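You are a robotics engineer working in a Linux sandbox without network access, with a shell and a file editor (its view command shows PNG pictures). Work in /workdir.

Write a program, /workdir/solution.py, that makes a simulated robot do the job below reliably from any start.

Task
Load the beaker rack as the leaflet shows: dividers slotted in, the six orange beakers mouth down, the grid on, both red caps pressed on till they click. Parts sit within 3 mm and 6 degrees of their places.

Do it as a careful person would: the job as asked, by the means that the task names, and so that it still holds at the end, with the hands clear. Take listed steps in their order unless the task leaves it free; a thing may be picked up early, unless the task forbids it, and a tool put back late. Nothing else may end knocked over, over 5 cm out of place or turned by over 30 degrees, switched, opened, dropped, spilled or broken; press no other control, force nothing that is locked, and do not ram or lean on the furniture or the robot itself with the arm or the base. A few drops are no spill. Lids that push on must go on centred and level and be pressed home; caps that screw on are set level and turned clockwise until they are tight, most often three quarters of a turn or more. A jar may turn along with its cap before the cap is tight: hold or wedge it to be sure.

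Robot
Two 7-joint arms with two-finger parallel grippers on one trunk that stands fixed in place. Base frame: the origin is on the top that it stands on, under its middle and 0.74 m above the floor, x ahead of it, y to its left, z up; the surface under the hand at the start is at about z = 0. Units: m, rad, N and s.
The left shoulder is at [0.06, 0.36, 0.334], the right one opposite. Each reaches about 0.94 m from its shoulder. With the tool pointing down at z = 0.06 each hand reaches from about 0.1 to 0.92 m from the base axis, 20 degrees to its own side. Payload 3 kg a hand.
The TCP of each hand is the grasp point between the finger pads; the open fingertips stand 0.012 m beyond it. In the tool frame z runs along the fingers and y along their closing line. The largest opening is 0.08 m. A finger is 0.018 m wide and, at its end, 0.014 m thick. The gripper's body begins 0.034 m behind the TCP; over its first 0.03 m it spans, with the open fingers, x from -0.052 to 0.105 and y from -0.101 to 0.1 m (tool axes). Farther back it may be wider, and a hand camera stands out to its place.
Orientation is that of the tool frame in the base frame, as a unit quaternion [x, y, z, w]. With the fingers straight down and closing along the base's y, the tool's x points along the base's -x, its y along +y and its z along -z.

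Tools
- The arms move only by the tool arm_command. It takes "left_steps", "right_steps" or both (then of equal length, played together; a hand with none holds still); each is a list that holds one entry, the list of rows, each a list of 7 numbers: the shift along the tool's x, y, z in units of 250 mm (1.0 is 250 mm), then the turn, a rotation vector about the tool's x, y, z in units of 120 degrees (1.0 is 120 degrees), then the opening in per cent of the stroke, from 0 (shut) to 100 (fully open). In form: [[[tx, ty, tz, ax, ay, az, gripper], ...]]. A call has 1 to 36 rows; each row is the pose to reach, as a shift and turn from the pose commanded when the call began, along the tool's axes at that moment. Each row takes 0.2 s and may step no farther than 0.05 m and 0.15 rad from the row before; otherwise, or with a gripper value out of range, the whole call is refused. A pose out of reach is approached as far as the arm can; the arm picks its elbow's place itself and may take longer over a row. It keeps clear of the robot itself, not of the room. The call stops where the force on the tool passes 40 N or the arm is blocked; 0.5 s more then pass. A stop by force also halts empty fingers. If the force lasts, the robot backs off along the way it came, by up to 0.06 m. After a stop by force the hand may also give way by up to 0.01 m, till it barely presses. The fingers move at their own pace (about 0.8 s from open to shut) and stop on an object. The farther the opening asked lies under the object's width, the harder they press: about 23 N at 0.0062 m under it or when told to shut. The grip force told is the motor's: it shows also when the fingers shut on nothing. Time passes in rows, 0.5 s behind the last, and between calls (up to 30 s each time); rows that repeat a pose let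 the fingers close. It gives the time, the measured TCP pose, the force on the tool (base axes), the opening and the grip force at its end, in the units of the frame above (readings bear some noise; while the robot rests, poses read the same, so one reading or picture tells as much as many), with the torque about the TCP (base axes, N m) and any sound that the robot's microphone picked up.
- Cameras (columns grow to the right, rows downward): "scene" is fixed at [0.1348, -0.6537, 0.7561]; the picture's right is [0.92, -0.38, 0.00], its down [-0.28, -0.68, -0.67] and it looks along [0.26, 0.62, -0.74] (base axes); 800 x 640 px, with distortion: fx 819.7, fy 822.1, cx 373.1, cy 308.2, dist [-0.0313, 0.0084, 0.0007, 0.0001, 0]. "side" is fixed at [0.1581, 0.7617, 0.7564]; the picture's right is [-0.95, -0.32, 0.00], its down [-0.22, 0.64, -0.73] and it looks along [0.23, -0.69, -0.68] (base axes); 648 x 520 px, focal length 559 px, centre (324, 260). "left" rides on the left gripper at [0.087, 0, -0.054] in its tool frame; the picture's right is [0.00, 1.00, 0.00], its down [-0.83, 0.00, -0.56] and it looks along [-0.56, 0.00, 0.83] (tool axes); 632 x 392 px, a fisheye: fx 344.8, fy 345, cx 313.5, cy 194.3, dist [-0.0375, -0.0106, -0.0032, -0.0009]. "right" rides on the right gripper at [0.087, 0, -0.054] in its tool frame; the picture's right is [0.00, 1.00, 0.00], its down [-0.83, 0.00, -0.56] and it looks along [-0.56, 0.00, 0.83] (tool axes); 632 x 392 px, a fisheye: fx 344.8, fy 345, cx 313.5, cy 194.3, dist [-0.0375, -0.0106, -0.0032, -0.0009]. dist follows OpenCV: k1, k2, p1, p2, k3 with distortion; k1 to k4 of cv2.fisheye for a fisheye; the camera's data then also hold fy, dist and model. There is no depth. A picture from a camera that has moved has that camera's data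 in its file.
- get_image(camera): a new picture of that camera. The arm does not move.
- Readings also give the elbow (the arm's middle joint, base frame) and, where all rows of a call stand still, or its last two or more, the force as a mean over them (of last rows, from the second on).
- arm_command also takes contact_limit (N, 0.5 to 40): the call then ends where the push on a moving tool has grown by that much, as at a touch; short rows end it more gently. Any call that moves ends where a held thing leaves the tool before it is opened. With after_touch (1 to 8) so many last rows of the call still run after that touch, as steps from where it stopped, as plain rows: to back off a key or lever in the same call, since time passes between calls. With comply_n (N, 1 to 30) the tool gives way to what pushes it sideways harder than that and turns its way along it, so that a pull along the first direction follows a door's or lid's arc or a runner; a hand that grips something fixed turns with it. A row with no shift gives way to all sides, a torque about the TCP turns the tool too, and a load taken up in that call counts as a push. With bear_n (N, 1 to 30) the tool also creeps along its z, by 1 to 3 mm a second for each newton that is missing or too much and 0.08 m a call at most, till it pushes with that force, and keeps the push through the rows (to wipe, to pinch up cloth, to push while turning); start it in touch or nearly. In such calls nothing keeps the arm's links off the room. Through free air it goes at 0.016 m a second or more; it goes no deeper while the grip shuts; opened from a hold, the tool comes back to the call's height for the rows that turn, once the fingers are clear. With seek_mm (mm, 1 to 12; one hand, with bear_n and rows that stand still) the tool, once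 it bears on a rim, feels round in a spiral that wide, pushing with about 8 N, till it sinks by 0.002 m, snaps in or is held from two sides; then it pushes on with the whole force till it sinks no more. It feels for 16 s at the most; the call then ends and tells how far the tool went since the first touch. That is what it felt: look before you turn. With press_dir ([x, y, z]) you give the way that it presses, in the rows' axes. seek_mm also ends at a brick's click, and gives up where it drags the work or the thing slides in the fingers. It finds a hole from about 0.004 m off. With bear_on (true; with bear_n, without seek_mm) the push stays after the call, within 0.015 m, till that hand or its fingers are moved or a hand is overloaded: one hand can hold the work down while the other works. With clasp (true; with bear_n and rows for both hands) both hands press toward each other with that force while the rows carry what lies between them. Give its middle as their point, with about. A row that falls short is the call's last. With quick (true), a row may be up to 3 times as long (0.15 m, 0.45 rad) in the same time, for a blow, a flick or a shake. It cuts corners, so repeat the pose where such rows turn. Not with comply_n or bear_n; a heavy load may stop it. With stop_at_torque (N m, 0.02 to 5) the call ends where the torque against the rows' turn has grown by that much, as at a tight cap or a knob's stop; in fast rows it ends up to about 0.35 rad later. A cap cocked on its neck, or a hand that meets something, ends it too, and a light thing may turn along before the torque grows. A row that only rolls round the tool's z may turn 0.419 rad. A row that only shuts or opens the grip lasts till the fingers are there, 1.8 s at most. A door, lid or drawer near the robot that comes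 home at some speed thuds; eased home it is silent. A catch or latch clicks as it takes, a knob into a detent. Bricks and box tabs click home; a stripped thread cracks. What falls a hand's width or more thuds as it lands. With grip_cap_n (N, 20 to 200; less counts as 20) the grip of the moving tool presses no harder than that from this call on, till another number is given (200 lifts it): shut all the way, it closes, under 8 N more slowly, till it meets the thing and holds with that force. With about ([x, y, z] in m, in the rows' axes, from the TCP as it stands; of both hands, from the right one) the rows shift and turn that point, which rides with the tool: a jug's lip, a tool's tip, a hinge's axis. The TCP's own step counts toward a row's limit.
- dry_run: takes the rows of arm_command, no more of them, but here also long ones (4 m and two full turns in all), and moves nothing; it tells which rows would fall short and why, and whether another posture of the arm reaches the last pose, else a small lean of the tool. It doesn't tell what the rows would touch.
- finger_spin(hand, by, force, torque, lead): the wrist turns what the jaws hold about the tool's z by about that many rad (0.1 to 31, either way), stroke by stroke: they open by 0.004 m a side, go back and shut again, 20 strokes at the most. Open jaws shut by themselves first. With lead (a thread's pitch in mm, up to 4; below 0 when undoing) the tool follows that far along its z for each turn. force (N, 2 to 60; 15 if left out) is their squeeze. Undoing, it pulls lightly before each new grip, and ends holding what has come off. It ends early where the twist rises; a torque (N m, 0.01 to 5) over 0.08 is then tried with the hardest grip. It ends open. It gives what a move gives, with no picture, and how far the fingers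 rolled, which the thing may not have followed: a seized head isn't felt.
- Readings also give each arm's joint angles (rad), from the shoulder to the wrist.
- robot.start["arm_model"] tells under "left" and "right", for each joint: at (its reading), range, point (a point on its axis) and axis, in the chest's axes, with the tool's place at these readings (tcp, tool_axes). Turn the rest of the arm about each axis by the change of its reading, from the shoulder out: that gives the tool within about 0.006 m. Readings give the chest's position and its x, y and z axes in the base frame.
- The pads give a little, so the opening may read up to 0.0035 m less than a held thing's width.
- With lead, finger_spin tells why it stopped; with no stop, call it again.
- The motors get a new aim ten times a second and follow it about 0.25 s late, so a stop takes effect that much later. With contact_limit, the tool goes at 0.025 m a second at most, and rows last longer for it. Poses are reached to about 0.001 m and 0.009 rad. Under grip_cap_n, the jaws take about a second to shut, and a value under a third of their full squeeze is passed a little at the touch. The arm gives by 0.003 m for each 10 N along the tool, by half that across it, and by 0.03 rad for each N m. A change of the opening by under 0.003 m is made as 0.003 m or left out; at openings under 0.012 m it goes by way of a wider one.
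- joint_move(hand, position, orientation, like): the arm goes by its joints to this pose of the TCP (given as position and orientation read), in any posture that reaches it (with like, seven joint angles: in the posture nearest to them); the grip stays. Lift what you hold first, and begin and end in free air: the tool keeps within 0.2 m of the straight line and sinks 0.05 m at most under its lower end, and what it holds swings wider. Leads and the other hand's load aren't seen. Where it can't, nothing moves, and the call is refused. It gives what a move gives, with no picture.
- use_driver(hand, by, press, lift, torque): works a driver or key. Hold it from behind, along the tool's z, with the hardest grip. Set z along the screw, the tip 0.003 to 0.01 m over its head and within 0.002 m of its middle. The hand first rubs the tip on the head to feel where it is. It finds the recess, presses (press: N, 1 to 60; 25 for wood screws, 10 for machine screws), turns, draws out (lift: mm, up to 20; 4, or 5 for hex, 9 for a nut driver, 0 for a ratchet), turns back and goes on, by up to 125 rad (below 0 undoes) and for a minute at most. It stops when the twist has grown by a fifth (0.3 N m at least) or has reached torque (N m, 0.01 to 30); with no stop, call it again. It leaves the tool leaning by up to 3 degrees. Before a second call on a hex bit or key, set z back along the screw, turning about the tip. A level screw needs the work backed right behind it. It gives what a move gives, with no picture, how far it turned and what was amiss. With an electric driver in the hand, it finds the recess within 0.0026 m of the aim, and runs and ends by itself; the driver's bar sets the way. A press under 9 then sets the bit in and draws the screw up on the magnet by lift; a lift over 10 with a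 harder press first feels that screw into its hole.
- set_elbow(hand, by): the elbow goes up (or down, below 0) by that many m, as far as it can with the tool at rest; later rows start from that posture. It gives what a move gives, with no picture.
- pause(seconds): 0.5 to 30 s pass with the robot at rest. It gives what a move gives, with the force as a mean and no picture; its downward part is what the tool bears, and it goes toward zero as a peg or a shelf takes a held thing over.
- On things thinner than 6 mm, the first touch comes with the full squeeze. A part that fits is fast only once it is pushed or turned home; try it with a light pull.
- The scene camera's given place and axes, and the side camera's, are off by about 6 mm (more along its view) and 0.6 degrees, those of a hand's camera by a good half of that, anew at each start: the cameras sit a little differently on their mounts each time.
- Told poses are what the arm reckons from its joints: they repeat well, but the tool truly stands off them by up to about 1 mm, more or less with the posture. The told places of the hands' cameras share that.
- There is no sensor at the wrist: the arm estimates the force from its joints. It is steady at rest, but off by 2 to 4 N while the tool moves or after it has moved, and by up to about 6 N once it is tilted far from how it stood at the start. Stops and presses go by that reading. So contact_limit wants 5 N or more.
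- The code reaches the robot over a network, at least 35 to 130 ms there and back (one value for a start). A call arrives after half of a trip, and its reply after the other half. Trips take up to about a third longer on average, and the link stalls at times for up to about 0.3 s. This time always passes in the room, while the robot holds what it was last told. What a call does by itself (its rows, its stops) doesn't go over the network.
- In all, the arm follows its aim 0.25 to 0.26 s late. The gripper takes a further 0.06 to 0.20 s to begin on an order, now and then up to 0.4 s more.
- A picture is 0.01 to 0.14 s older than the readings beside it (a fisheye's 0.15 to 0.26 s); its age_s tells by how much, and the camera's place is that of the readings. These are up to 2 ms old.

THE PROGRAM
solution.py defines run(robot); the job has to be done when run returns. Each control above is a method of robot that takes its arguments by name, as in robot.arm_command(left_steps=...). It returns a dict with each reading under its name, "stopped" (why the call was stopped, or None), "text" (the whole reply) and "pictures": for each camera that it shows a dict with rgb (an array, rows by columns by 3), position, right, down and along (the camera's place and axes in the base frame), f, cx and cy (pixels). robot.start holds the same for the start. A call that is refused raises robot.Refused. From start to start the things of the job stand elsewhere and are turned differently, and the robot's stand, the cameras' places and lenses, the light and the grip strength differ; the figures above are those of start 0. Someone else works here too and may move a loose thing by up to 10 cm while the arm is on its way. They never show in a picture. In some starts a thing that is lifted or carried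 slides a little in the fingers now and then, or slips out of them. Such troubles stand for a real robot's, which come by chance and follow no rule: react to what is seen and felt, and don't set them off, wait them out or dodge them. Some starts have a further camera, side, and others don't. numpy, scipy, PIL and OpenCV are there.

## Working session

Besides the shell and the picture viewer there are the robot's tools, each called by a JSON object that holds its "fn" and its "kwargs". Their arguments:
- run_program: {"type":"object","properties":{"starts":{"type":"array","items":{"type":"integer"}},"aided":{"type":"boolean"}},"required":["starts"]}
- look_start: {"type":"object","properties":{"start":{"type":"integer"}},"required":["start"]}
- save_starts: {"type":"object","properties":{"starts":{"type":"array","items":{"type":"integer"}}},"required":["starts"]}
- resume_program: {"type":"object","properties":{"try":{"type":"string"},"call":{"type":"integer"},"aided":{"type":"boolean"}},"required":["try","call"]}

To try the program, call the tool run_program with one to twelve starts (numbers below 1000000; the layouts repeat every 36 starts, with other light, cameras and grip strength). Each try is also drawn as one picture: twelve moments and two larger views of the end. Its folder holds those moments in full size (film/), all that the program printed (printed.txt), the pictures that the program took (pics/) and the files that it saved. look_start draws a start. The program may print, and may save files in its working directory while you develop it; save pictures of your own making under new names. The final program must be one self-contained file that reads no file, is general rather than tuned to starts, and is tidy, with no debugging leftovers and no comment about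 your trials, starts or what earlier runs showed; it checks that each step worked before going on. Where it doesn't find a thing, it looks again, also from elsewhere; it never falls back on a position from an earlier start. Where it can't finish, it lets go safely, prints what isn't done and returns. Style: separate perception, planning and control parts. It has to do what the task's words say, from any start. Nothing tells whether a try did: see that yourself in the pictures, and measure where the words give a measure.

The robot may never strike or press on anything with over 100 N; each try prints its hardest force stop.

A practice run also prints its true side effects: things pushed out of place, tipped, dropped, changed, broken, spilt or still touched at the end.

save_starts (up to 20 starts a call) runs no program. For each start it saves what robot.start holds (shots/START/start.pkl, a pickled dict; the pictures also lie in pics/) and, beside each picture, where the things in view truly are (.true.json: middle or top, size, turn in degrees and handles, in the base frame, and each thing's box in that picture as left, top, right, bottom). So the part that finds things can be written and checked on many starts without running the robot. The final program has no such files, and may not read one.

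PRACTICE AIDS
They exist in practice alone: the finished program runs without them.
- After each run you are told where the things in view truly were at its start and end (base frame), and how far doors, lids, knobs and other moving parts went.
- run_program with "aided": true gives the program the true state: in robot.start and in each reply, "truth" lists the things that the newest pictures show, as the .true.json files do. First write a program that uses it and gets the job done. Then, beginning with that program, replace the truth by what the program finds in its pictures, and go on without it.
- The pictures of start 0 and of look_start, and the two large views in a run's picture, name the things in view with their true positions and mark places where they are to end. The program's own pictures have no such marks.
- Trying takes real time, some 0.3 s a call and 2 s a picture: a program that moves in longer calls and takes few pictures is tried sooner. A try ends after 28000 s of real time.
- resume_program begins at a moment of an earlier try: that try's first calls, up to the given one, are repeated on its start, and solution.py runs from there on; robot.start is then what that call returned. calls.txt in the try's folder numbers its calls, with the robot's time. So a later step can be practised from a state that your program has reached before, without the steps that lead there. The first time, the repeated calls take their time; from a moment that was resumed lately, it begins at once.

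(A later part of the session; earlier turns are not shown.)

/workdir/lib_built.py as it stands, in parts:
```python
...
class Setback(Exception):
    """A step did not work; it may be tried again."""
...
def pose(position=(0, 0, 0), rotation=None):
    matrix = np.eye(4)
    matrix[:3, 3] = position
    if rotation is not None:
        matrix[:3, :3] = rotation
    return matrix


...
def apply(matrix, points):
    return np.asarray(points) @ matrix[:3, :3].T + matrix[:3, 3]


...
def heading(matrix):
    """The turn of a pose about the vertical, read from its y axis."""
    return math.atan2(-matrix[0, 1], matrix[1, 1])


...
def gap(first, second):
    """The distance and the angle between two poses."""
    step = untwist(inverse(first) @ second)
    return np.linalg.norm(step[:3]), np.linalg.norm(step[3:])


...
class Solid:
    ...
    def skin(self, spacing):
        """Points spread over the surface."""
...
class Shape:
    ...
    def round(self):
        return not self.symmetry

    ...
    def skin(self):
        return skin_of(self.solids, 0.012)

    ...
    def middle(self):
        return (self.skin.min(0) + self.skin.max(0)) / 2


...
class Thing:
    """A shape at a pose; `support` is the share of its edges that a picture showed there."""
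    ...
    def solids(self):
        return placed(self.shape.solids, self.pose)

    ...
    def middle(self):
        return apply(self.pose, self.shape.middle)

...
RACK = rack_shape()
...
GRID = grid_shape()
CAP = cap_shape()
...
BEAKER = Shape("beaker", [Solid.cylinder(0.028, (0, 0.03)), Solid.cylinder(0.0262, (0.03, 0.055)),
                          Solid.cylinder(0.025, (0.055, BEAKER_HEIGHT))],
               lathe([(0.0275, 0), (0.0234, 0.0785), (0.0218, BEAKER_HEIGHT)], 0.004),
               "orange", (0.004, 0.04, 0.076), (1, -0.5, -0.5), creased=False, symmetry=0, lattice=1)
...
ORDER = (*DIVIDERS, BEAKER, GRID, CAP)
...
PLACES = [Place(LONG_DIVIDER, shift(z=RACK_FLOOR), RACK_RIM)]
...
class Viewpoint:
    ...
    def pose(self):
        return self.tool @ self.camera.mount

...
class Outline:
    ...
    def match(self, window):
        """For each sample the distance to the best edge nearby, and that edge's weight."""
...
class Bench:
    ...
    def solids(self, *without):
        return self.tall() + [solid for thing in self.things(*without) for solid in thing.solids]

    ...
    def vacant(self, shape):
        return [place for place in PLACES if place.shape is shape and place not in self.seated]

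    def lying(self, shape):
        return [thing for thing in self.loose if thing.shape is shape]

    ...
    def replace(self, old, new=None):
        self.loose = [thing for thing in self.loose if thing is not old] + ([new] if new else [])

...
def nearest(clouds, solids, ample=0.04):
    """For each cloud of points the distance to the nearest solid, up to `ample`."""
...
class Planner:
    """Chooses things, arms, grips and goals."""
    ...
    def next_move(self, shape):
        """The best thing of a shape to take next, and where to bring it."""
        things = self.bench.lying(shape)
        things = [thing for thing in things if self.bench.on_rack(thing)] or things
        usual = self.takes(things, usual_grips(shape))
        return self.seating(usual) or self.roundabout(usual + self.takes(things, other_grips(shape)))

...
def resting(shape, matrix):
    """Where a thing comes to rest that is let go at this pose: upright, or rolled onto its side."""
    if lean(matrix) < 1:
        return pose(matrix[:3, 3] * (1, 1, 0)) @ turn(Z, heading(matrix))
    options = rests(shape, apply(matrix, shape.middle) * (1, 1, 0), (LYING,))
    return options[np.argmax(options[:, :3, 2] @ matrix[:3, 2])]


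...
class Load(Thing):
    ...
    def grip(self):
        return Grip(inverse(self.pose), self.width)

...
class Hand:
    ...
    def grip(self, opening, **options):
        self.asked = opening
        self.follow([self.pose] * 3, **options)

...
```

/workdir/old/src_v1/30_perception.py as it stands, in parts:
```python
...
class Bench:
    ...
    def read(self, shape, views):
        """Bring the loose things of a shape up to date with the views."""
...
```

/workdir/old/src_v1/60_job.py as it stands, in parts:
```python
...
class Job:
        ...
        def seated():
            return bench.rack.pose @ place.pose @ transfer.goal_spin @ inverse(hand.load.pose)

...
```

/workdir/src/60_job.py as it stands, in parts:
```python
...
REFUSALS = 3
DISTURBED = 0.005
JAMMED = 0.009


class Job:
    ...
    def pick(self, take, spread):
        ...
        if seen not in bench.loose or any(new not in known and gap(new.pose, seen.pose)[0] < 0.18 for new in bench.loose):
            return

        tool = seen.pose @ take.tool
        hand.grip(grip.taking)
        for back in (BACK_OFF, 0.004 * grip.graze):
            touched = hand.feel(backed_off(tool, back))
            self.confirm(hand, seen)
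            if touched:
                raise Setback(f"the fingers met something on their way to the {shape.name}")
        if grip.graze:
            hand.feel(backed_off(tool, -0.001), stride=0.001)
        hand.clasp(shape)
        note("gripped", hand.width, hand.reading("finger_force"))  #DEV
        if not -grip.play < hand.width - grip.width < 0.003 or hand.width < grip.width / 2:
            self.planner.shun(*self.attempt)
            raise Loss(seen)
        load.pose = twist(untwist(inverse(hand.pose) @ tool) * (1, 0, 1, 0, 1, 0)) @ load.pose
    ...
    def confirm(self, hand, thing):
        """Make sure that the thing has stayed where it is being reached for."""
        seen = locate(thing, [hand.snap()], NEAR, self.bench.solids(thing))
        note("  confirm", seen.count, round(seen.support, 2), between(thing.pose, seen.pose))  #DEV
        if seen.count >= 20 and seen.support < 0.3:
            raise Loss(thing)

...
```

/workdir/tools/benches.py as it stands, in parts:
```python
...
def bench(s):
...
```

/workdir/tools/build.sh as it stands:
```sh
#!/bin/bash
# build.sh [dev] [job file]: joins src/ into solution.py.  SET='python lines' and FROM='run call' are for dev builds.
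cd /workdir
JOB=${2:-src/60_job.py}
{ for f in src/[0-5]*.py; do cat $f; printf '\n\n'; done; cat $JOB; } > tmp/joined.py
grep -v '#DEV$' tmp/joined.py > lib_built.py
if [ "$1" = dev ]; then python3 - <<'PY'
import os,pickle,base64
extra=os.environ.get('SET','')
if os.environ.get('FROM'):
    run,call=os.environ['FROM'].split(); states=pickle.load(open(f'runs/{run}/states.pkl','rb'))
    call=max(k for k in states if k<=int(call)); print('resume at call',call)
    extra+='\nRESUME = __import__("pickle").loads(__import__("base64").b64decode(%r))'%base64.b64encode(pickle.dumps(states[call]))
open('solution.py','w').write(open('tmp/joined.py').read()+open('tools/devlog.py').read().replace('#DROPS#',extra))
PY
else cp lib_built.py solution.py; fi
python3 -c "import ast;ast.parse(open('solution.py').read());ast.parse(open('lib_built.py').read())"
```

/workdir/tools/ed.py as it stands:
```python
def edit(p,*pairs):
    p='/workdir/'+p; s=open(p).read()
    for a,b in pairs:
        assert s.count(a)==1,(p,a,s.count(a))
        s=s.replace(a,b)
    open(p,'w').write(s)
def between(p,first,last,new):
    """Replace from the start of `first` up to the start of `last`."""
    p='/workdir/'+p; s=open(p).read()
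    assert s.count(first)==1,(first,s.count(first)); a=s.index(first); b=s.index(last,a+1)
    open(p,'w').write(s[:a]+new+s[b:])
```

View /workdir/tmp/a.png

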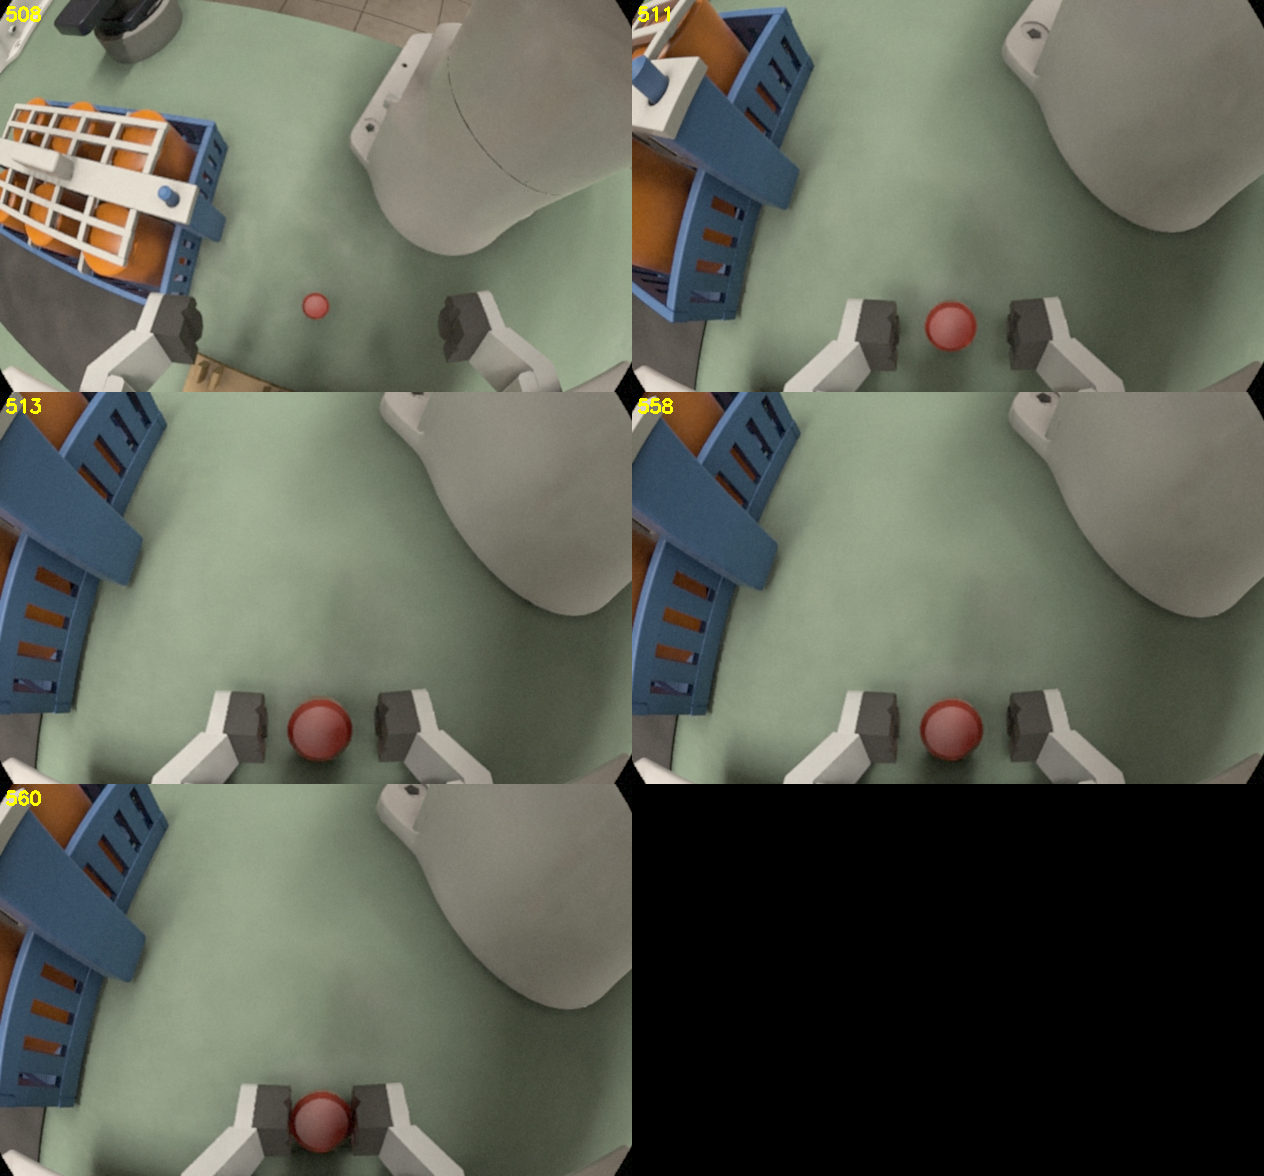

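```bash
cd /workdir; cat > tools/ends.py <<'EOF'
"""Errors from pasted 'truly, at the end' lines (stdin): 'LABEL: name middle [..], turned ..; ...'."""
import re,sys,numpy as np
from scipy.optimize import least_squares
from scipy.spatial.transform import Rotation as R
np.set_printoptions(precision=1,suppress=True,linewidth=200)
P={'rack':[(0,0,0.054)],'long divider':[(0,0,0.0328)],'short divider':[(x,0,0.0328) for x in(.034,-.034)],'beaker':[(x,y,.0448) for x in(0,.068,-.068) for y in(.034,-.034)],'grid':[(0,0,.1015)],'cap':[(x,0,.1037) for x in(.113,-.113)]}
for ln in sys.stdin:
    if not ln.strip(): continue
    label,rest=ln.split(':',1)
    T=[]
    for item in rest.split(';'):
        m=re.match(r'\s*(.*?) (?:middle )?\[(.*?)\],? (?:turned )?(-?[\d.]+)',item)
        kind=next((k for k in P if m and m[1].endswith(k)),None)
        if kind: T.append((kind,np.array(eval(m[2])),float(m[3])))
    rack=next(t for t in T if t[0]=='rack')
    def errs(u):
        rot=R.from_euler('xyz',[u[3],u[4],np.radians(rack[2])+u[5]]); o=rack[1]-(0,0,0.054)+u[:3]
        out=[]
        for k,c,y in T:
            d=rot.inv().apply(c-o)-np.array(P[k]); out.append(d[np.linalg.norm(d,axis=1).argmin()])
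        return np.array(out)
    w=np.array([[1,1,1] if k in('rack','cap') else [0,0,1] if k=='beaker' else [.6,.6,.6] for k,_,_ in T])
    u=least_squares(lambda u:np.r_[(errs(u)*w).ravel()/0.0004,u[5]/0.005,u[3:5]/0.03],np.zeros(6),x_scale=1e-3).x
    e=np.linalg.norm(errs(u),axis=1)*1e3
    turn=max(abs((y-rack[2]-90*(k=='short divider')+90)%180-90) for k,_,y in T if k in('long divider','short divider','grid'))
    print(label,len(T)-1,'parts; worst %.1f mm, %.0f deg |'%(e.max(),turn),' '.join(k[0]+k.split()[-1][0]+str(e[[t[0]==k for t in T]]) for k in list(P)[1:]))
EOF
python3 tools/ends.py <<'EOF'
107: rack [0.2, -0.004, 0.056] 56; long divider [0.2, -0.005, 0.035] -124; short divider [0.182, -0.033, 0.035] -33; short divider [0.219, 0.024, 0.036] -33; beaker [0.265, 0.033, 0.049] 0; beaker [0.171, 0.015, 0.047] 0; beaker [0.208, 0.07, 0.048] 0; beaker [0.133, -0.043, 0.046] 0; beaker [0.19, -0.081, 0.047] 0; beaker [0.228, -0.023, 0.048] 0; grid [0.199, -0.004, 0.104] 56; cap [0.261, 0.09, 0.108] 0; cap [0.136, -0.099, 0.105] 0
117: rack [0.251, 0.001, 0.057] 33; long divider [0.251, 0.001, 0.036] -147; short divider [0.223, -0.018, 0.036] -56; short divider [0.279, 0.019, 0.036] -57; beaker [0.176, -0.008, 0.048] 0; beaker [0.233, 0.028, 0.048] 0; beaker [0.288, 0.066, 0.048] 0; beaker [0.269, -0.028, 0.048] 0; beaker [0.326, 0.01, 0.048] 0; beaker [0.213, -0.065, 0.048] 0; grid [0.252, 0.001, 0.105] 33; cap [0.156, -0.062, 0.107] 0; cap [0.345, 0.063, 0.107] 0
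130: rack [0.185, 0.075, 0.056] 99; long divider [0.185, 0.075, 0.035] -81; short divider [0.191, 0.042, 0.035] 9; short divider [0.18, 0.108, 0.035] 9; beaker [0.219, 0.079, 0.048] 0; beaker [0.207, 0.148, 0.048] 0; beaker [0.229, 0.013, 0.048] 0; beaker [0.141, 0.137, 0.046] 0; beaker [0.161, 0.002, 0.047] 0; beaker [0.151, 0.07, 0.046] 0; grid [0.183, 0.075, 0.104] -81; cap [0.166, 0.186, 0.106] 0; cap [0.201, -0.037, 0.106] 0
126: rack [0.263, -0.038, 0.057] -75; long divider [0.263, -0.038, 0.036] -75; short divider [0.272, -0.071, 0.036] -165; short divider [0.253, -0.005, 0.036] 15; beaker [0.314, -0.095, 0.048] 0; beaker [0.295, -0.029, 0.048] 0; beaker [0.277, 0.037, 0.048] 0; beaker [0.23, -0.046, 0.048] 0; beaker [0.212, 0.019, 0.048] 0; beaker [0.247, -0.112, 0.048] 0; grid [0.263, -0.038, 0.105] -75; cap [0.233, 0.071, 0.107] 0; cap [0.292, -0.147, 0.107] 0
121: rack [0.23, -0.02, 0.057] -96; long divider [0.229, -0.02, 0.036] -96; short divider [0.225, -0.054, 0.036] -6; short divider [0.233, 0.014, 0.036] -6; beaker [0.196, -0.016, 0.048] 0; beaker [0.203, 0.051, 0.048] 0; beaker [0.189, -0.084, 0.048] 0; beaker [0.269, 0.044, 0.048] 0; beaker [0.255, -0.091, 0.048] 0; beaker [0.263, -0.023, 0.048] 0; grid [0.23, -0.02, 0.105] -96; cap [0.242, 0.093, 0.107] 0; cap [0.218, -0.132, 0.107] 0
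110: rack [0.205, -0.066, 0.057] 3; long divider [0.206, -0.067, 0.036] 3; short divider [0.172, -0.068, 0.035] -86; short divider [0.24, -0.065, 0.036] -87; beaker [0.141, -0.105, 0.046] 0; beaker [0.275, -0.097, 0.049] 0; beaker [0.136, -0.036, 0.046] 0; beaker [0.27, -0.029, 0.049] 0; beaker [0.208, -0.1, 0.048] 0; beaker [0.203, -0.032, 0.048] 0; grid [0.204, -0.066, 0.105] -177; cap [0.091, -0.073, 0.104] 0; cap [0.317, -0.06, 0.109] 0
112: rack [0.207, -0.164, 0.057] 2; long divider [0.207, -0.164, 0.036] 2; short divider [0.241, -0.162, 0.036] 92; short divider [0.174, -0.165, 0.035] 92; beaker [0.276, -0.195, 0.049] 0; beaker [0.206, -0.13, 0.048] 0; beaker [0.207, -0.198, 0.048] 0; beaker [0.141, -0.201, 0.046] 0; beaker [0.138, -0.132, 0.046] 0; beaker [0.272, -0.128, 0.049] 0; grid [0.205, -0.164, 0.105] -178; cap [0.319, -0.16, 0.109] 0; cap [0.093, -0.167, 0.104] 0
113: rack [0.191, 0.047, 0.056] 11; long divider [0.191, 0.047, 0.035] 11; short divider [0.225, 0.053, 0.036] 101; short divider [0.158, 0.04, 0.035] -79; beaker [0.25, 0.094, 0.049] 0; beaker [0.185, 0.08, 0.047] 0; beaker [0.198, 0.014, 0.048] 0; beaker [0.117, 0.067, 0.046] 0; beaker [0.132, 0.0, 0.046] 0; beaker [0.264, 0.027, 0.049] 0; grid [0.19, 0.047, 0.104] 11; cap [0.3, 0.069, 0.109] 0; cap [0.079, 0.025, 0.104] 0
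116: rack [0.205, -0.009, 0.057] 162; long divider [0.205, -0.009, 0.036] 162; short divider [0.237, -0.02, 0.036] -108; short divider [0.173, 0.002, 0.035] -108; beaker [0.151, 0.043, 0.047] 0; beaker [0.214, 0.023, 0.048] 0; beaker [0.194, -0.042, 0.047] 0; beaker [0.13, -0.021, 0.046] 0; beaker [0.279, 0.001, 0.049] 0; beaker [0.258, -0.063, 0.049] 0; grid [0.203, -0.01, 0.105] -18; cap [0.311, -0.045, 0.109] 0; cap [0.096, 0.026, 0.104] 0
118: rack [0.224, -0.125, 0.057] 127; long divider [0.224, -0.125, 0.036] -53; short divider [0.204, -0.099, 0.035] 37; short divider [0.245, -0.153, 0.036] 37; beaker [0.156, -0.092, 0.046] 0; beaker [0.238, -0.199, 0.048] 0; beaker [0.251, -0.105, 0.049] 0; beaker [0.197, -0.145, 0.047] 0; beaker [0.21, -0.052, 0.048] 0; beaker [0.292, -0.159, 0.05] 0; grid [0.222, -0.126, 0.105] 127; cap [0.291, -0.215, 0.109] 0; cap [0.155, -0.035, 0.105] 0
EOF
python3 - <<'EOF'
import re,glob,numpy as np
rows=[]
for f in glob.glob('/workdir/runs/03[0-4]_*/notes.txt'):
    L=open(f).read().split('\n'); cur=''
    for i,l in enumerate(L):
        m=re.match(r'#\d+ pick \w+ ([a-z ]+)\(',l)
        if m: cur=m[1]
        m=re.match(r'#(\d+)\s+confirm (\d+) ([\d.]+) \[(.*)\]',l)
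        if m:
            v=np.array(m[4].split(),float)
            nxt=next((x for x in L[i+1:i+6] if 'gripped' in x or 'SETBACK' in x),'')
            rows.append((f.split('/')[-2],int(m[1]),cur,int(m[2]),float(m[3]),np.linalg.norm(v[:3]),nxt[:70]))
print(len(rows))
for r in rows:
    if r[3]>=20 and r[4]>=0.3 and (r[5]>2.5 or r[4]<0.5): print(r[:5],round(r[5],1),r[6])
EOF
```

```text
107 12 parts; worst 1.7 mm, 1 deg | ld[0.9] sd[0.7 0.1] bb[1.  0.9 1.7 1.4 1.4 0.3] gg[0.5] cc[0.4 0.5]
117 12 parts; worst 1.4 mm, 1 deg | ld[0.3] sd[0.5 0.5] bb[0.7 1.4 1.1 0.7 0.4 0.2] gg[1.2] cc[0.7 0.2]
130 12 parts; worst 1.3 mm, 0 deg | ld[0.4] sd[0.8 0.5] bb[1.2 1.2 0.2 0.3 1.3 0.7] gg[0.7] cc[0.4 0.2]
126 12 parts; worst 0.9 mm, 0 deg | ld[0.3] sd[0.4 0.9] bb[0.7 0.6 0.9 0.9 0.3 0.8] gg[0.4] cc[0.2 0.2]
121 12 parts; worst 1.7 mm, 0 deg | ld[0.6] sd[1.1 0.2] bb[0.3 0.5 0.5 1.7 1.2 0.6] gg[0.4] cc[0.5 0.2]
110 12 parts; worst 1.8 mm, 1 deg | ld[0.8] sd[0.4 0.8] bb[1.8 0.6 0.5 1.4 0.8 0.7] gg[0.8] cc[0.4 0.2]
112 12 parts; worst 2.0 mm, 0 deg | ld[0.6] sd[0.9 0.6] bb[0.6 0.4 1.3 1.4 0.2 2. ] gg[1.1] cc[0.3 0.3]
113 12 parts; worst 1.3 mm, 0 deg | ld[0.5] sd[0.6 0.4] bb[1.3 0.7 0.7 0.8 1.1 0.4] gg[0.3] cc[0.5 0.2]
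116 12 parts; worst 1.5 mm, 0 deg | ld[0.3] sd[0.6 0.5] bb[1.4 1.5 0.7 0.9 1.5 0.9] gg[1.] cc[0.3 0.4]
118 12 parts; worst 1.6 mm, 0 deg | ld[0.7] sd[1.  0.9] bb[0.6 1.  0.6 0.8 1.6 0.4] gg[1.1] cc[0.6 0.5]
906
('034_start113', 68, 'long divider', 60, 0.92) 3.7 #69 gripped 0.004 37.5
('034_start113', 136, 'short divider', 171, 0.96) 2.8 #139 gripped 0.004 37.1
('034_start116', 69, 'long divider', 160, 0.86) 2.5 #70 gripped 0.004 24.5
('034_start116', 102, 'short divider', 146, 0.86) 2.8 #103 gripped 0.004 25.2
('034_start116', 135, 'short divider', 143, 0.69) 5.2 #136 gripped 0.004 24.8
('034_start118', 72, 'long divider', 58, 0.98) 3.2 #73 gripped 0.0039 27.4
('034_start126', 67, 'long divider', 84, 0.99) 3.3 #70 gripped 0.0041 30.8
('034_start126', 69, 'long divider', 56, 0.98) 3.8 #70 gripped 0.0041 30.8
('034_start107', 69, 'long divider', 58, 0.98) 3.4 #70 gripped 0.0039 27.8
('034_start107', 531, 'grid', 382, 0.48) 6.4 #533 SETBACK the fingers met something on their way to the grid [475.6
('034_start107', 533, 'grid', 360, 0.49) 6.4 #533 SETBACK the fingers met something on their way to the grid [475.6
('033_start14', 69, 'long divider', 58, 0.93) 3.9 #70 gripped 0.0038 25.8
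('033_start14', 216, 'beaker', 82, 0.99) 3.4 #219 gripped 0.0467 18.4
('033_start14', 218, 'beaker', 82, 0.72) 2.8 #219 gripped 0.0467 18.4
('032_start11', 71, 'long divider', 142, 0.86) 3.9 #72 gripped 0.0041 28.4
('033_start7', 71, 'long divider', 207, 0.95) 2.9 #74 gripped 0.0042 23.9
('033_start26', 149, 'short divider', 68, 0.96) 2.8 #152 gripped 0.004 29.1
('034_start117', 72, 'long divider', 163, 0.73) 4.5 #73 gripped 0.0042 43.2
('030_start10', 71, 'grid', 406, 0.46) 5.6 #73 SETBACK the fingers met something on their way to the grid [ 465.4
('030_start10', 73, 'grid', 379, 0.47) 5.6 #73 SETBACK the fingers met something on their way to the grid [ 465.4
('032_start6', 68, 'long divider', 80, 0.96) 3.1 #71 gripped 0.004 23
('032_start6', 70, 'long divider', 50, 0.96) 3.5 #71 gripped 0.004 23
('032_start6', 161, 'short divider', 127, 0.68) 2.6 #162 gripped 0.004 22.9
('033_start29', 69, 'long divider', 58, 0.91) 3.4 #70 gripped 0.004 27.3
('033_start28', 131, 'short divider', 171, 0.8) 3.9 #134 gripped 0.004 35.9
('034_start130', 65, 'long divider', 195, 0.9) 3.4 #68 gripped 0.004 23.3
('034_start130', 67, 'long divider', 146, 0.94) 3.0 #68 gripped 0.004 23.3
('031_start15', 290, 'cap', 56, 0.77) 3.3 #291 gripped 0.0186 32.8
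('033_start22', 66, 'long divider', 200, 0.98) 3.2 #69 gripped 0.0038 21.8
('033_start22', 68, 'long divider', 58, 0.95) 3.5 #69 gripped 0.0038 21.8
('033_start18', 68, 'long divider', 82, 0.98) 3.6 #71 gripped 0.004 39.2
('030_start19', 193, 'grid', 482, 0.57) 2.8 #195 SETBACK the grid is lost [395.4  35.7  61.6]
('030_start19', 236, 'grid', 86, 0.3) 3.2 #237 gripped 0.0218 34.1
('032_start19', 67, 'long divider', 82, 0.95) 3.7 #70 gripped 0.004 33.4
('032_start19', 69, 'long divider', 52, 0.87) 3.6 #70 gripped 0.004 33.4
('034_start121', 67, 'long divider', 83, 0.95) 2.8 #70 gripped 0.004 34.3
('034_start121', 69, 'long divider', 56, 0.96) 3.7 #70 gripped 0.004 34.3
('032_start0', 68, 'long divider', 202, 0.69) 3.2 #71 gripped 0.0041 23.1
('032_start31', 97, 'long divider', 54, 0.96) 3.5 #98 gripped 0.0039 25
('032_start25', 69, 'long divider', 54, 0.93) 3.5 #70 gripped 0.004 41.9
```

```bash
cd /workdir; export PYTHONPATH=$PYTHONPATH:/workdir:/workdir/tools OMP_NUM_THREADS=1 OPENBLAS_NUM_THREADS=1; python3 - <<'EOF'
from ed import edit
edit('src/60_job.py',
("""            if touched:
                raise Setback(f"the fingers met something on their way to the {shape.name}")""",
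"""            if touched and gap(hand.pose, tool)[0] > NEARLY:
                raise Setback(f"the fingers met something on their way to the {shape.name}")"""),
("""        if seen.count >= 20 and seen.support < 0.3:
""","""        if seen.count >= 20 and seen.support < (0.55 if seen.count > 300 else 0.3):
"""),
("DISTURBED = 0.005\n","DISTURBED = 0.005\nNEARLY = 0.004\n"))
EOF
tools/build.sh; cat tools/plan.py; cat tools/data.py; python3 - <<'EOF'
import re,glob
for f in glob.glob('/workdir/runs/0[23]*/notes.txt'):
    for l in open(f):
        m=re.match(r'#(\d+)\s+confirm (\d+) ([\d.]+) ',l)
        if m and int(m[2])>300 and float(m[3])<0.7: print(f.split('/')[-2],l.strip())
EOF
```

```text
"""Plans whole jobs offline on the surveyed benches."""
import os,time
from benches import *
import lib_built as L
if os.environ.get('PARK'):
    az=float(os.environ['PARK'])*DEGREE
    L.parking=lambda arm:(lambda sg:pose((arm.shoulder[0]+0.4*math.cos(az),arm.shoulder[1]+sg*0.4*math.sin(az),0.34))@downward(az*sg))(np.sign(arm.shoulder[1]))
def plan(s):
    b,arms=bench(s); t1=time.time(); out=[]; P=Planner(arms,b)
    for shape in ORDER:
        while b.vacant(shape) and len(out)<18:
            t=P.next_move(shape) if b.lying(shape) else None
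            if t is None: out.append('NONE '+shape.name+str([x.middle[:2] for x in b.lying(shape)])); b.seated.update({p:p.pose for p in b.vacant(shape)}); b.loose=[x for x in b.loose if x.shape is not shape]; break
            g=t.take.grip.tool; out.append('%s%s%.0f %.1f'%(t.take.side[0].upper(),shape.name[0],np.degrees(np.arcsin(g[2,0])),t.mark))
            b.replace(t.take.thing)
            if t.place: b.seated[t.place]=t.place.pose
            else: out[-1]+=' RELAY%s'%t.take.thing.middle[:2]; b.loose.append(Thing(shape,resting(t.goal)))
    print(s,'|'.join(out),'%.0fs'%(time.time()-t1),flush=True)
if __name__=='__main__':
    for s in sys.argv[1:]: plan(int(s))
"""Loads recorded tries as views."""
import pickle, glob, json, cv2, numpy as np, sys
import lib_built as L
def log(run): return pickle.load(open(f'/workdir/runs/{run}/log.pkl','rb'))
def pictures(run):
    """(side, picture, readings) for each get_image of the run"""
    lg=log(run); files=[f for f in sorted(glob.glob(f'/workdir/runs/{run}/pics/*.png'),key=lambda f:int(f.split('/')[-1].split('_')[0])) if '/000_' not in f]
    out=[]; last=lg[0][2]; k=0
    for name,kw,rep in lg[1:]:
        if name=='get_image' and 'pictures' in rep:
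            side=kw['camera']; p=dict(rep['pictures'][side]); p['rgb']=cv2.imread(files[k])[...,::-1].copy(); p['file']=files[k]; k+=1
            out.append((side,p,last))
        elif 'left_position' in rep: last=rep
    return out
def truth(run):
    T={}
    for t in log(run)[0][2].get('truth',[]): T.setdefault(t['name'],[]).append(t)
    return T
def view(cam,side,p,rd):
    axes=np.array([p['right'],p['down'],p['along']]).T
    turned=L.Rotation.from_matrix(axes@L.CAMERA_MOUNT[:3,:3].T).as_matrix()
    v=L.View(cam,p['rgb'],L.pose(rd[f'{side}_position'],turned),rd[f'{side}_width']); v.side=side; v.p=p; v.rd=rd
    return v
def views(run):
    cams={}; out=[]
    for side,p,rd in pictures(run):
        if side not in cams: cams[side]=L.Camera(p)
        out.append(view(cams[side],side,p,rd))
    return out
def draw(view,things,scale=1,blockers=(),crop=None):
    im=np.clip(view.rgb,0,255).astype(np.uint8)[...,::-1]
    im=cv2.resize(im,None,fx=scale,fy=scale,interpolation=cv2.INTER_CUBIC)
    P=[]
    for t in things:
        o=L.Outline(t,view,t.pose,blockers)
        if len(o.pixels)<2: continue
        d,w=o.match(1.5); P.append(o.pixels)
        for p,dd,ww in zip(o.pixels,d,w):
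            q=((p+0.5)*scale-0.5).round().astype(int)
            cv2.circle(im,(int(q[0]),int(q[1])),0 if scale<2 else 1,(0,255,255) if abs(dd)<1.2 and ww>0.3 else (255,0,255),-1)
    if crop and P:
        c=(np.vstack(P).max(0)+np.vstack(P).min(0))/2*scale; x=int(np.clip(c[0]-crop[0]/2,0,im.shape[1]-crop[0])); y=int(np.clip(c[1]-crop[1]/2,0,im.shape[0]-crop[1])); im=im[y:y+crop[1],x:x+crop[0]]
    return im
def desc(t): return '%s(%.4f %.4f %.4f yaw %.1f lean %.1f s %.2f)'%(t.shape.name,*t.pose[:3,3],np.degrees(L.heading(t.pose)),np.degrees(L.lean(t.pose)),t.support)
030_start20 #70   confirm 402 0.25 [-2.7 -0.9 0.5 0.1 -0.0 0.3]
034_start107 #531   confirm 382 0.48 [-5.6 -3.0 -0.0 0.1 -0.1 -0.5]
034_start107 #533   confirm 360 0.49 [-5.6 -3.1 -0.1 -0.0 -0.1 -0.5]
030_start10 #71   confirm 406 0.46 [1.5 5.4 -0.1 -0.1 -0.0 0.0]
030_start10 #73   confirm 379 0.47 [1.7 5.3 0.1 -0.1 0.1 0.1]
026_start30 #394   confirm 398 0.28 [-0.9 0.5 0.3 0.0 -0.1 0.1]
030_start19 #69   confirm 395 0.12 [-0.7 0.2 -0.4 -0.0 -0.0 0.0]
030_start19 #193   confirm 482 0.57 [2.6 -0.5 -1.0 -0.0 -0.2 -0.8]
```

```bash
cd /workdir; export PYTHONPATH=$PYTHONPATH:/workdir:/workdir/tools OMP_NUM_THREADS=1 OPENBLAS_NUM_THREADS=1; cat tools/benches.py; ls shots | head -50; python3 - <<'EOF'
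from benches import *
np.set_printoptions(precision=3,suppress=True,linewidth=220)
for s in range(36):
    try: b,arms=bench(s)
    except Exception as e: print(s,'ERR',e); continue
    f=lambda t:'(%3.0f,%4.0f,%4.0f)'%(t.pose[0,3]*1e3,t.pose[1,3]*1e3,np.degrees(heading(t.pose)))
    g=lambda t:'(%3.0f,%4.0f)'%(t.pose[0,3]*1e3,t.pose[1,3]*1e3)
    print('%2d'%s,'sh%.2f'%arms['left'].shoulder[1],'R',f(b.rack),'S',g(b.stand),'G',*map(f,b.lying(GRID)),'C',*map(g,b.lying(CAP)),'B',*map(g,sorted(b.lying(BEAKER),key=lambda t:t.pose[0,3])),'L',*map(g,b.leaflets))
EOF
```

```text
"""Benches of the 36 layouts from the survey runs."""
from data import *
from lib_built import *
np.set_printoptions(precision=3,suppress=True,linewidth=200)
SHAPES={s.name:s for s in (RACK,STAND,LEAFLET,*ORDER)}
def folder(s): return f'{16+s//12:03d}_start{s}'
def bench(s):
    d=pickle.load(open(f'/workdir/runs/{folder(s)}/bench.pkl','rb')); st=log(folder(s))[0][2]
    arms={k:Arm(st,k) for k in SIDES}
    b=Bench(fixed_solids([a.shoulder for a in arms.values()])); b.table=d['table']; b.bare=d['bare']; b.unknown_height=0
    for n,p,sup in d['things']:
        t=Thing(SHAPES[n],p,sup)
        if t.shape is RACK: b.rack=t
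        elif t.shape is STAND: b.stand=t
        elif t.shape is LEAFLET: b.leaflets.append(t)
        else: b.loose.append(t)
    return b,arms
def survey_views(s):
    d=pickle.load(open(f'/workdir/runs/{folder(s)}/bench.pkl','rb')); V=views(folder(s))
    for v in V: v.camera.mount=d['mounts'][v.side]
    return V
0
1
10
11
12
13
14
15
16
17
18
19
2
20
21
22
23
24
25
26
27
28
29
3
30
31
32
33
34
35
4
5
6
7
8
9
 0 sh0.36 R (223,  68, 137) S (335, 279) G (478,  78,  91) C (588, 348) (344, 422) B (173,-183) (222,-294) (312,-174) (342,-268) (460,-250) (472,-163) L (556, 818) (557,  10) (565,-202)
 1 sh0.36 R (325,-219,  90) S (334,  30) G (460,-202,  90) C (421, 870) (405, 179) B (181,-516) (211,-434) (297,-420) (300,-540) (454,-387) (518,-506) L (562, 730) (545,-222)
 2 sh0.36 R (208, -69,   4) S (335, 230) G (466,  -5,  93) C (524, 161) (281, 390) B (183,-219) (216,-333) (338,-317) (345,-227) (459,-232) (466,-335) L (556, 770) (559, -45)
 3 sh0.36 R (177,  30, 108) S (286, 280) G (426,  30,  90) C (363,-162) (416, 208) B (188,-284) (216,-188) (299,-172) (312,-271) (411,-285) (436,-170) L (507, 818) (494,  76)
 4 sh0.36 R (208,-164,   2) S (334, 130) G (475, -68,  88) C (194,  32) (249,  43) B (193,-406) (198,-308) (303,-422) (313,-331) (415,-316) (493,-422) L (556, 666) (559,-100) (560,-278)
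 5 sh0.36 R (192,  47,  12) S (335, 230) G (475, -20,  90) C (430, 146) (450, 255) B (152,-237) (252,-231) (335,-343) (339,-219) (460,-337) (481,-212) L (558, 770) (547, -20)
 6 sh0.36 R (255, -11,  20) S (335, 279) G (480,  35,  87) C (181, 184) (386, 445) B (133,-216) (247,-168) (299,-290) (348,-170) (458,-165) (472,-287) L (557, 818) (551, -14)
 7 sh0.36 R (236, -39,  21) S (335, 229) G (457, -19,  91) C (518, 273) (267, 391) B (173,-201) (254,-310) (338,-315) (353,-226) (444,-364) (458,-225) L (556, 770) (536, -93)
 8 sh0.36 R (205, -11, 162) S (335, 229) G (478,  -5,  87) C (277, 134) (200, 212) B (142,-180) (195,-283) (342,-223) (347,-319) (439,-357) (470,-204) L (557, 770) (565,  24)
 9 sh0.36 R (251,   1,  33) S (335, 230) G (466,  23,  92) C (516, 238) (562, 230) B (155,-244) (261,-212) (305,-355) (351,-221) (445,-230) (493,-337) L (556, 770) (552, -28)
10 sh0.36 R (226,-125, 126) S (335, 130) G (465,-122,  90) C (441, 285) (341, 236) B (214,-332) (259,-430) (322,-319) (347,-464) (424,-325) (507,-395) L (557, 666) (539,-121)
11 sh0.36 R (275,-123,  13) S (334, 179) G (472, -57,  90) C (184,  49) (511, 172) B (194,-274) (262,-395) (274,-283) (351,-396) (483,-255) (493,-342) L (557, 714) (552, -61) (558,-287)
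12 sh0.36 R (312, -70,  90) S (334, 180) G (478, -86,  87) C (166, 138) (508, 165) B (138,-190) (232,-268) (352,-368) (356,-265) (493,-374) (500,-272) L (557, 722) (552, -88) (554,-271)
13 sh0.36 R (230, -20,  84) S (335, 229) G (481, -39,  85) C (478, 138) (592, 207) B (169,-209) (267,-217) (334,-326) (366,-234) (455,-348) (470,-218) L (557, 770) (562, -88)
14 sh0.36 R (235, -23,  13) S (336, 233) G (478,  23,  93) C (370, 380) (191, 130) B (199,-218) (218,-330) (328,-335) (354,-225) (440,-271) (465,-193) L (562, 770) (553, 168)
15 sh0.36 R (272,   9, 124) S (335, 280) G (473,  54,  89) C (608, 295) (490, 251) B (199,-291) (209,-184) (314,-311) (320,-180) (401,-267) (416,-180) L (558, 818) (539, -15)
16 sh0.36 R (218,-181,  10) S (335, 130) G (481, -93,  84) C (524, 205) (153,  12) B (218,-335) (235,-417) (335,-464) (362,-336) (470,-299) (475,-416) L (557, 674) (560,-122)
17 sh0.36 R (248,  11,   7) S (334, 281) G (466,  25,  93) C (496, 314) (178, 148) B (240,-172) (265,-284) (335,-157) (360,-254) (452,-156) (543,-250) L (557, 818) (545,  34)
18 sh0.36 R (264, -40, 105) S (335, 229) G (471, -11,  87) C (519, 217) (449, 345) B (231,-349) (248,-237) (333,-228) (334,-315) (423,-230) (508,-272) L (557, 770) (557, -53)
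19 sh0.36 R (263,  11,  35) S (334, 281) G (489,  78,  93) C (559, 327) (555, 375) B (179,-192) (228,-306) (269,-183) (328,-283) (418,-299) (445,-179) L (556, 826) (561, -32)
20 sh0.36 R (277, -35,  54) S (334, 230) G (475, -19,  90) C (548, 210) (459, 352) B (177,-243) (258,-333) (313,-226) (357,-350) (469,-198) (526,-308) L (556, 770) (549, -49)
21 sh0.36 R (274, -53,  12) S (335, 180) G (476, -69,  90) C (240, 231) (410, 365) B (183,-276) (252,-363) (330,-270) (359,-389) (476,-254) (501,-387) L (557, 722) (551, -90)
22 sh0.36 R (187,  76,  98) S (334, 281) G (467,   2,  86) C (200, 286) (404, 404) B (207,-162) (242,-296) (316,-180) (344,-302) (443,-304) (458,-186) L (556, 810) (552,  31)
23 sh0.36 R (319,-119,  90) S (335, 129) G (477,-105,  88) C (539,  97) (477, 195) B (177,-195) (253,-345) (282,-437) (363,-322) (458,-388) (462,-295) L (557, 666) (551,-221)
24 sh0.36 R (222, -17,  86) S (335, 230) G (468, -37,  93) C (540, 231) (204, 165) B (159,-247) (255,-233) (277,-328) (351,-218) (370,-330) (440,-215) L (558, 770) (545, -35)
25 sh0.36 R (213,  15, 137) S (334, 230) G (481,  23,  90) C (480, 322) (549, 261) B (227,-331) (234,-233) (321,-308) (336,-224) (474,-290) (484,-172) L (556, 770) (554,  10)
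26 sh0.36 R (216,   8, 100) S (334, 230) G (465,  -3,  93) C (488, 236) (402, 369) B (191,-184) (269,-274) (351,-227) (357,-332) (473,-336) (493,-226) L (555, 770) (550, -33) (548, 163)
27 sh0.36 R (228, -17,  53) S (334, 230) G (482,  34,  92) C (529, 238) (349, 362) B (175,-240) (265,-248) (352,-216) (360,-341) (479,-173) (504,-331) L (556, 770) (563, -43)
28 sh0.36 R (184, -24, 103) S (334, 230) G (487, -13,  88) C (518, 310) (256, 144) B (197,-223) (223,-339) (325,-330) (346,-212) (432,-341) (444,-232) L (557, 770) (563, -84)
29 sh0.36 R (239,  56, 135) S (335, 279) G (466,  62,  89) C (499, 315) B (215,-265) (267,-169) (327,-271) (353,-186) (465,-165) (492,-266) L (557, 818) (552,  74)
30 sh0.36 R (307, -55,  90) S (335, 230) G (486, -42,  95) C (453, 309) (238, 253) B (217,-226) (265,-333) (351,-328) (352,-219) (455,-222) (458,-311) L (557, 770) (561,  23)
31 sh0.36 R (274, -52,   5) S (335, 231) G (481, -48,  93) C (183, 223) (470, 270) B (232,-348) (249,-219) (340,-355) (362,-217) (444,-231) (455,-333) L (557, 770) (563, -28)
32 sh0.36 R (229,-199, 106) S (335,  29) G (462,-228,  90) C (112,  12) (436,  97) B (166,-520) (210,-416) (333,-545) (363,-417) (432,-495) (479,-410) L (555, 722) (560,-272)
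33 sh0.36 R (262, -31,  64) S (334, 230) G (474, -35,  95) C (471, 237) (427, 370) B (145,-227) (239,-228) (347,-340) (357,-234) (469,-351) (481,-214) L (556, 746) (557, -30)
34 sh0.36 R (265,-232,  77) S (335,  30) G (475,-220,  89) C (541, 120) (470,  55) B (149,-516) (190,-425) (276,-469) (353,-552) (374,-432) (545,-489) L (556, 706) (560,-228)
35 sh0.36 R (201,  -4,  56) S (335, 230) G (475, -20,  90) C (233, 288) (450, 303) B (133,-229) (267,-212) (333,-342) (349,-216) (467,-326) (486,-215) L (557, 770) (552, -97)
```

```bash
cd /workdir; export PYTHONPATH=$PYTHONPATH:/workdir:/workdir/tools OMP_NUM_THREADS=1 OPENBLAS_NUM_THREADS=1; cat > tools/stress.py <<'EOF'
"""Plans whole jobs offline on shaken-up benches."""
import os,time
from benches import *
def shaken(seed):
    rng=np.random.default_rng(seed); s=int(rng.choice([k for k in range(36) if k not in (1,29)])); b,arms=bench(s)
    def clear(t,old,m): return nearest(t.skin[None],b.solids(old),0.1)[0]>m
    for _ in range(200):
        t=Thing(RACK,pose(b.rack.pose[:3,3]+np.r_[rng.uniform(-0.03,0.03,2),0])@turn(Z,rng.uniform(0,math.pi)))
        if t.pose[0,3]>0.175 and nearest(t.skin[None],[x for x in b.solids(b.rack,*b.lying(CAP))],0.1)[0]>0.028 and nearest(t.skin[None],b.fixed,0.1)[0]>0.04: b.rack=t; break
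    for old in b.lying(BEAKER)+b.lying(CAP):
        for _ in range(400):
            p=old.pose[:3,3]+np.r_[rng.uniform(-0.03,0.03,2),0] if old.shape is BEAKER else np.r_[rng.uniform(0.11,0.61),b.stand.pose[1,3]+rng.uniform(-0.12,0.18),0]
            t=Thing(old.shape,pose(p*(1,1,0)))
            if clear(t,old,0.025 if old.shape is BEAKER else 0.035) and p[0]>0.11 and nearest(t.skin[None],b.fixed,0.1)[0]>0.045: b.replace(old,t); break
    return s,b,arms,rng
def plan(seed):
    s,b,arms,rng=shaken(seed); t1=time.time(); out=[]; P=Planner(arms,b); bad=False
    for shape in ORDER:
        n=0
        while b.vacant(shape):
            n+=1
            t=P.next_move(shape) if b.lying(shape) and n<12 else None
            if t is None:
                d=next(filter(None,map(P.drag,b.lying(shape))),None) if n<12 else None
                if d: out.append('DRAG%s%s'%(d.thing.middle[:2],d.way[:2])); b.replace(d.thing,Thing(shape,pose(d.way)@d.thing.pose)); continue
                bad=True; out.append('NONE '+shape.name+str([x.middle[:2] for x in b.lying(shape)])+str([PLACES.index(p) for p in b.vacant(shape)])); b.seated.update({p:p.pose for p in b.vacant(shape)}); b.loose=[x for x in b.loose if x.shape is not shape]; break
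            g=t.take.grip.tool; out.append('%s%s%.0f %.1f'%(t.take.side[0].upper(),shape.name[0],np.degrees(np.arcsin(g[2,0])),t.mark))
            b.replace(t.take.thing)
            if t.place: b.seated[t.place]=t.place.pose
            elif t.partner: out[-1]+=' HANDOVER'; p=b.vacant(shape)[0]; b.seated[p]=p.pose
            else: out[-1]+=' RELAY%s'%t.take.thing.middle[:2]; b.loose.append(Thing(shape,resting(shape,t.goal)))
    print('BAD' if bad else 'ok ',seed,'base',s,'rack',b.rack.pose[:2,3],round(np.degrees(heading(b.rack.pose))),'|'.join(out),'%.0fs'%(time.time()-t1),flush=True)
if __name__=='__main__':
    for s in range(int(sys.argv[1]),int(sys.argv[2])): plan(s)
EOF
(timeout 560 python3 tools/stress.py 0 100 > tmp/st0.txt 2>&1 &) ; timeout 560 python3 tools/stress.py 100 200 > tmp/st1.txt 2>&1; cat tmp/st0.txt tmp/st1.txt | wc -l; grep -h -E "BAD|DRAG|HAND|Error" tmp/st0.txt tmp/st1.txt | cut -c1-330; head -3 tmp/st0.txt
```

```text
18
BAD 7 base 34 rack [ 0.284 -0.214] 84 NONE long divider[][0]|Ls-8 5.2|Ls-8 5.3|Rb48 2.8|Rb40 3.6|Rb40 4.4|Rb24 4.7|Rb-24 4.7|Rb-0 5.2|Lg-0 5.9|Lc24 4.5|Rc-8 4.8 50s
ok  0 base 30 rack [ 0.294 -0.082] 3 Rl8 6.1|Ls24 5.1|Ls-16 5.1|Rb40 3.6|Lb-8 5.1|Lb-0 5.7|Lb-0 5.6|Rb-0 5.9|Rb-0 5.8|Lg8 6.1|Lc24 4.8|Lc-0 5.2 63s
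ok  1 base 17 rack [0.237 0.006] 149 Rl8 6.1|Ls24 5.1|Ls24 5.1|Lb-16 4.9|Lb-0 5.7|Rb-0 5.7|Lb-0 5.8|Lb-0 5.6|Rb-0 5.8|Lg-0 6.1|Lc24 4.8|Lc-0 5.1 70s
ok  2 base 30 rack [ 0.313 -0.033] 79 Rl-8 4.8|Ls24 5.1|Rs-8 5.2|Lb16 5.1|Lb-0 5.6|Lb-0 5.7|Rb-0 5.7|Rb-0 5.8|Lb-0 5.7|Rg8 6.1|Lc24 4.8|Lc-0 5.2 62s
```

```bash
cd /workdir; export PYTHONPATH=$PYTHONPATH:/workdir:/workdir/tools OMP_NUM_THREADS=1 OPENBLAS_NUM_THREADS=1; pkill -f stress.py; (timeout 3400 python3 tools/stress.py 10 100 > tmp/st2.txt 2>&1 &) ; timeout 3400 python3 tools/stress.py 110 200 > tmp/st3.txt 2>&1
```

```text
Still running in the background as job /tmp/bash_jobs.1000/2b1009e5919d (pid 14251).
```

```bash
cd /workdir; awk 'length>120 {print FILENAME": "FNR": "length}' solution.py | wc -l; awk '{ if (length>m) m=length } END {print m}' solution.py; python3 -m pyflakes solution.py 2>&1 | head; python3 - <<'EOF'
import ast,re,collections
src=open('solution.py').read(); t=ast.parse(src)
names=collections.Counter(re.findall(r'[A-Za-z_]\w*',src))
for n in ast.walk(t):
    if isinstance(n,(ast.FunctionDef,ast.ClassDef)) and names[n.name]<2 and not n.name.startswith('__'): print('unused def',n.name)
for n in t.body:
    if isinstance(n,ast.Assign):
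        for x in ast.walk(n.targets[0]):
            if isinstance(x,ast.Name) and names[x.id]<2: print('unused const',x.id)
for f in ast.walk(t):
    if isinstance(f,ast.FunctionDef):
        st={x.id for x in ast.walk(f) if isinstance(x,ast.Name) and isinstance(x.ctx,ast.Store)}|{a.arg for a in f.args.args}
        ld={x.id for x in ast.walk(f) if isinstance(x,ast.Name) and isinstance(x.ctx,ast.Load)}
        u=st-ld-{'_','self','cls'}
        if u: print(f.name,u)
print(max((f.end_lineno-f.lineno,f.name) for f in ast.walk(t) if isinstance(f,ast.FunctionDef)))
EOF
grep -n "#" solution.py | grep -v "# ====\|# ----" | cut -c1-170
```

```text
24
129
python3.13: No module named pyflakes
(38, 'pick')
51:# Geometry
222:# Shapes: the hand, and the parts with their origin in the middle of their foot
318:    levels: tuple               # heights at which its sections tell it from other things
319:    contrast: tuple = None      # weights of red, green and blue that make it brighter than its ground
320:    creased: bool = True        # whether the edges of its top show against its own sides
321:    symmetry: float = math.pi   # the turn about its z axis that leaves it as it is; 0 if any does
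322:    lattice: float = 0.0015     # how deep one can look into its solids
323:    sheet: bool = False         # whether only the edges of the face toward the eye count
324:    mark: "Thing" = None        # what tells which way up it is, where its outline does not
325:    waist: float = 0.0          # the height about which it looks the same turned over
512:# Perception
519:MAT = 0.0027    # how high the rack stands over the table
661:        if shape.sheet:         # its face is darker than its surroundings where it overhangs
682:        self.sheen = 0.004 * np.linalg.norm(self.rows[:, :3], axis=1)   # how far in from its rim a round thing may glare
922:            if colour == "pale":        # a face in the shade is as dark as the mat, but it has windows
1202:# Planning
1233:        self.spins = np.zeros((7, 1, 4, 4))     # how each joint's turn moves a point
1237:        self.sense = np.sign(self.axes[0, 2])   # the arms are mirror images of each other
1394:        for bend in (min(elbow, 2.1), min(elbow, 1.7)):     # with the upper arm upright, a wound shoulder unwinds
1893:# Control
1926:    source: np.ndarray = None   # the pose of the tool when it was taken
1927:    taken: Thing = None         # how it was meant to sit in the fingers
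1928:    first: Sighting = None      # how the hand's own camera saw it then
1929:    usual: bool = True          # whether it was taken upright and from above
2172:# The job
2200:        self.lost = {}          # for each shape, where one of its things was last known
2203:        self.attempt = None     # the arm and the pose of its tool in the step under way
```

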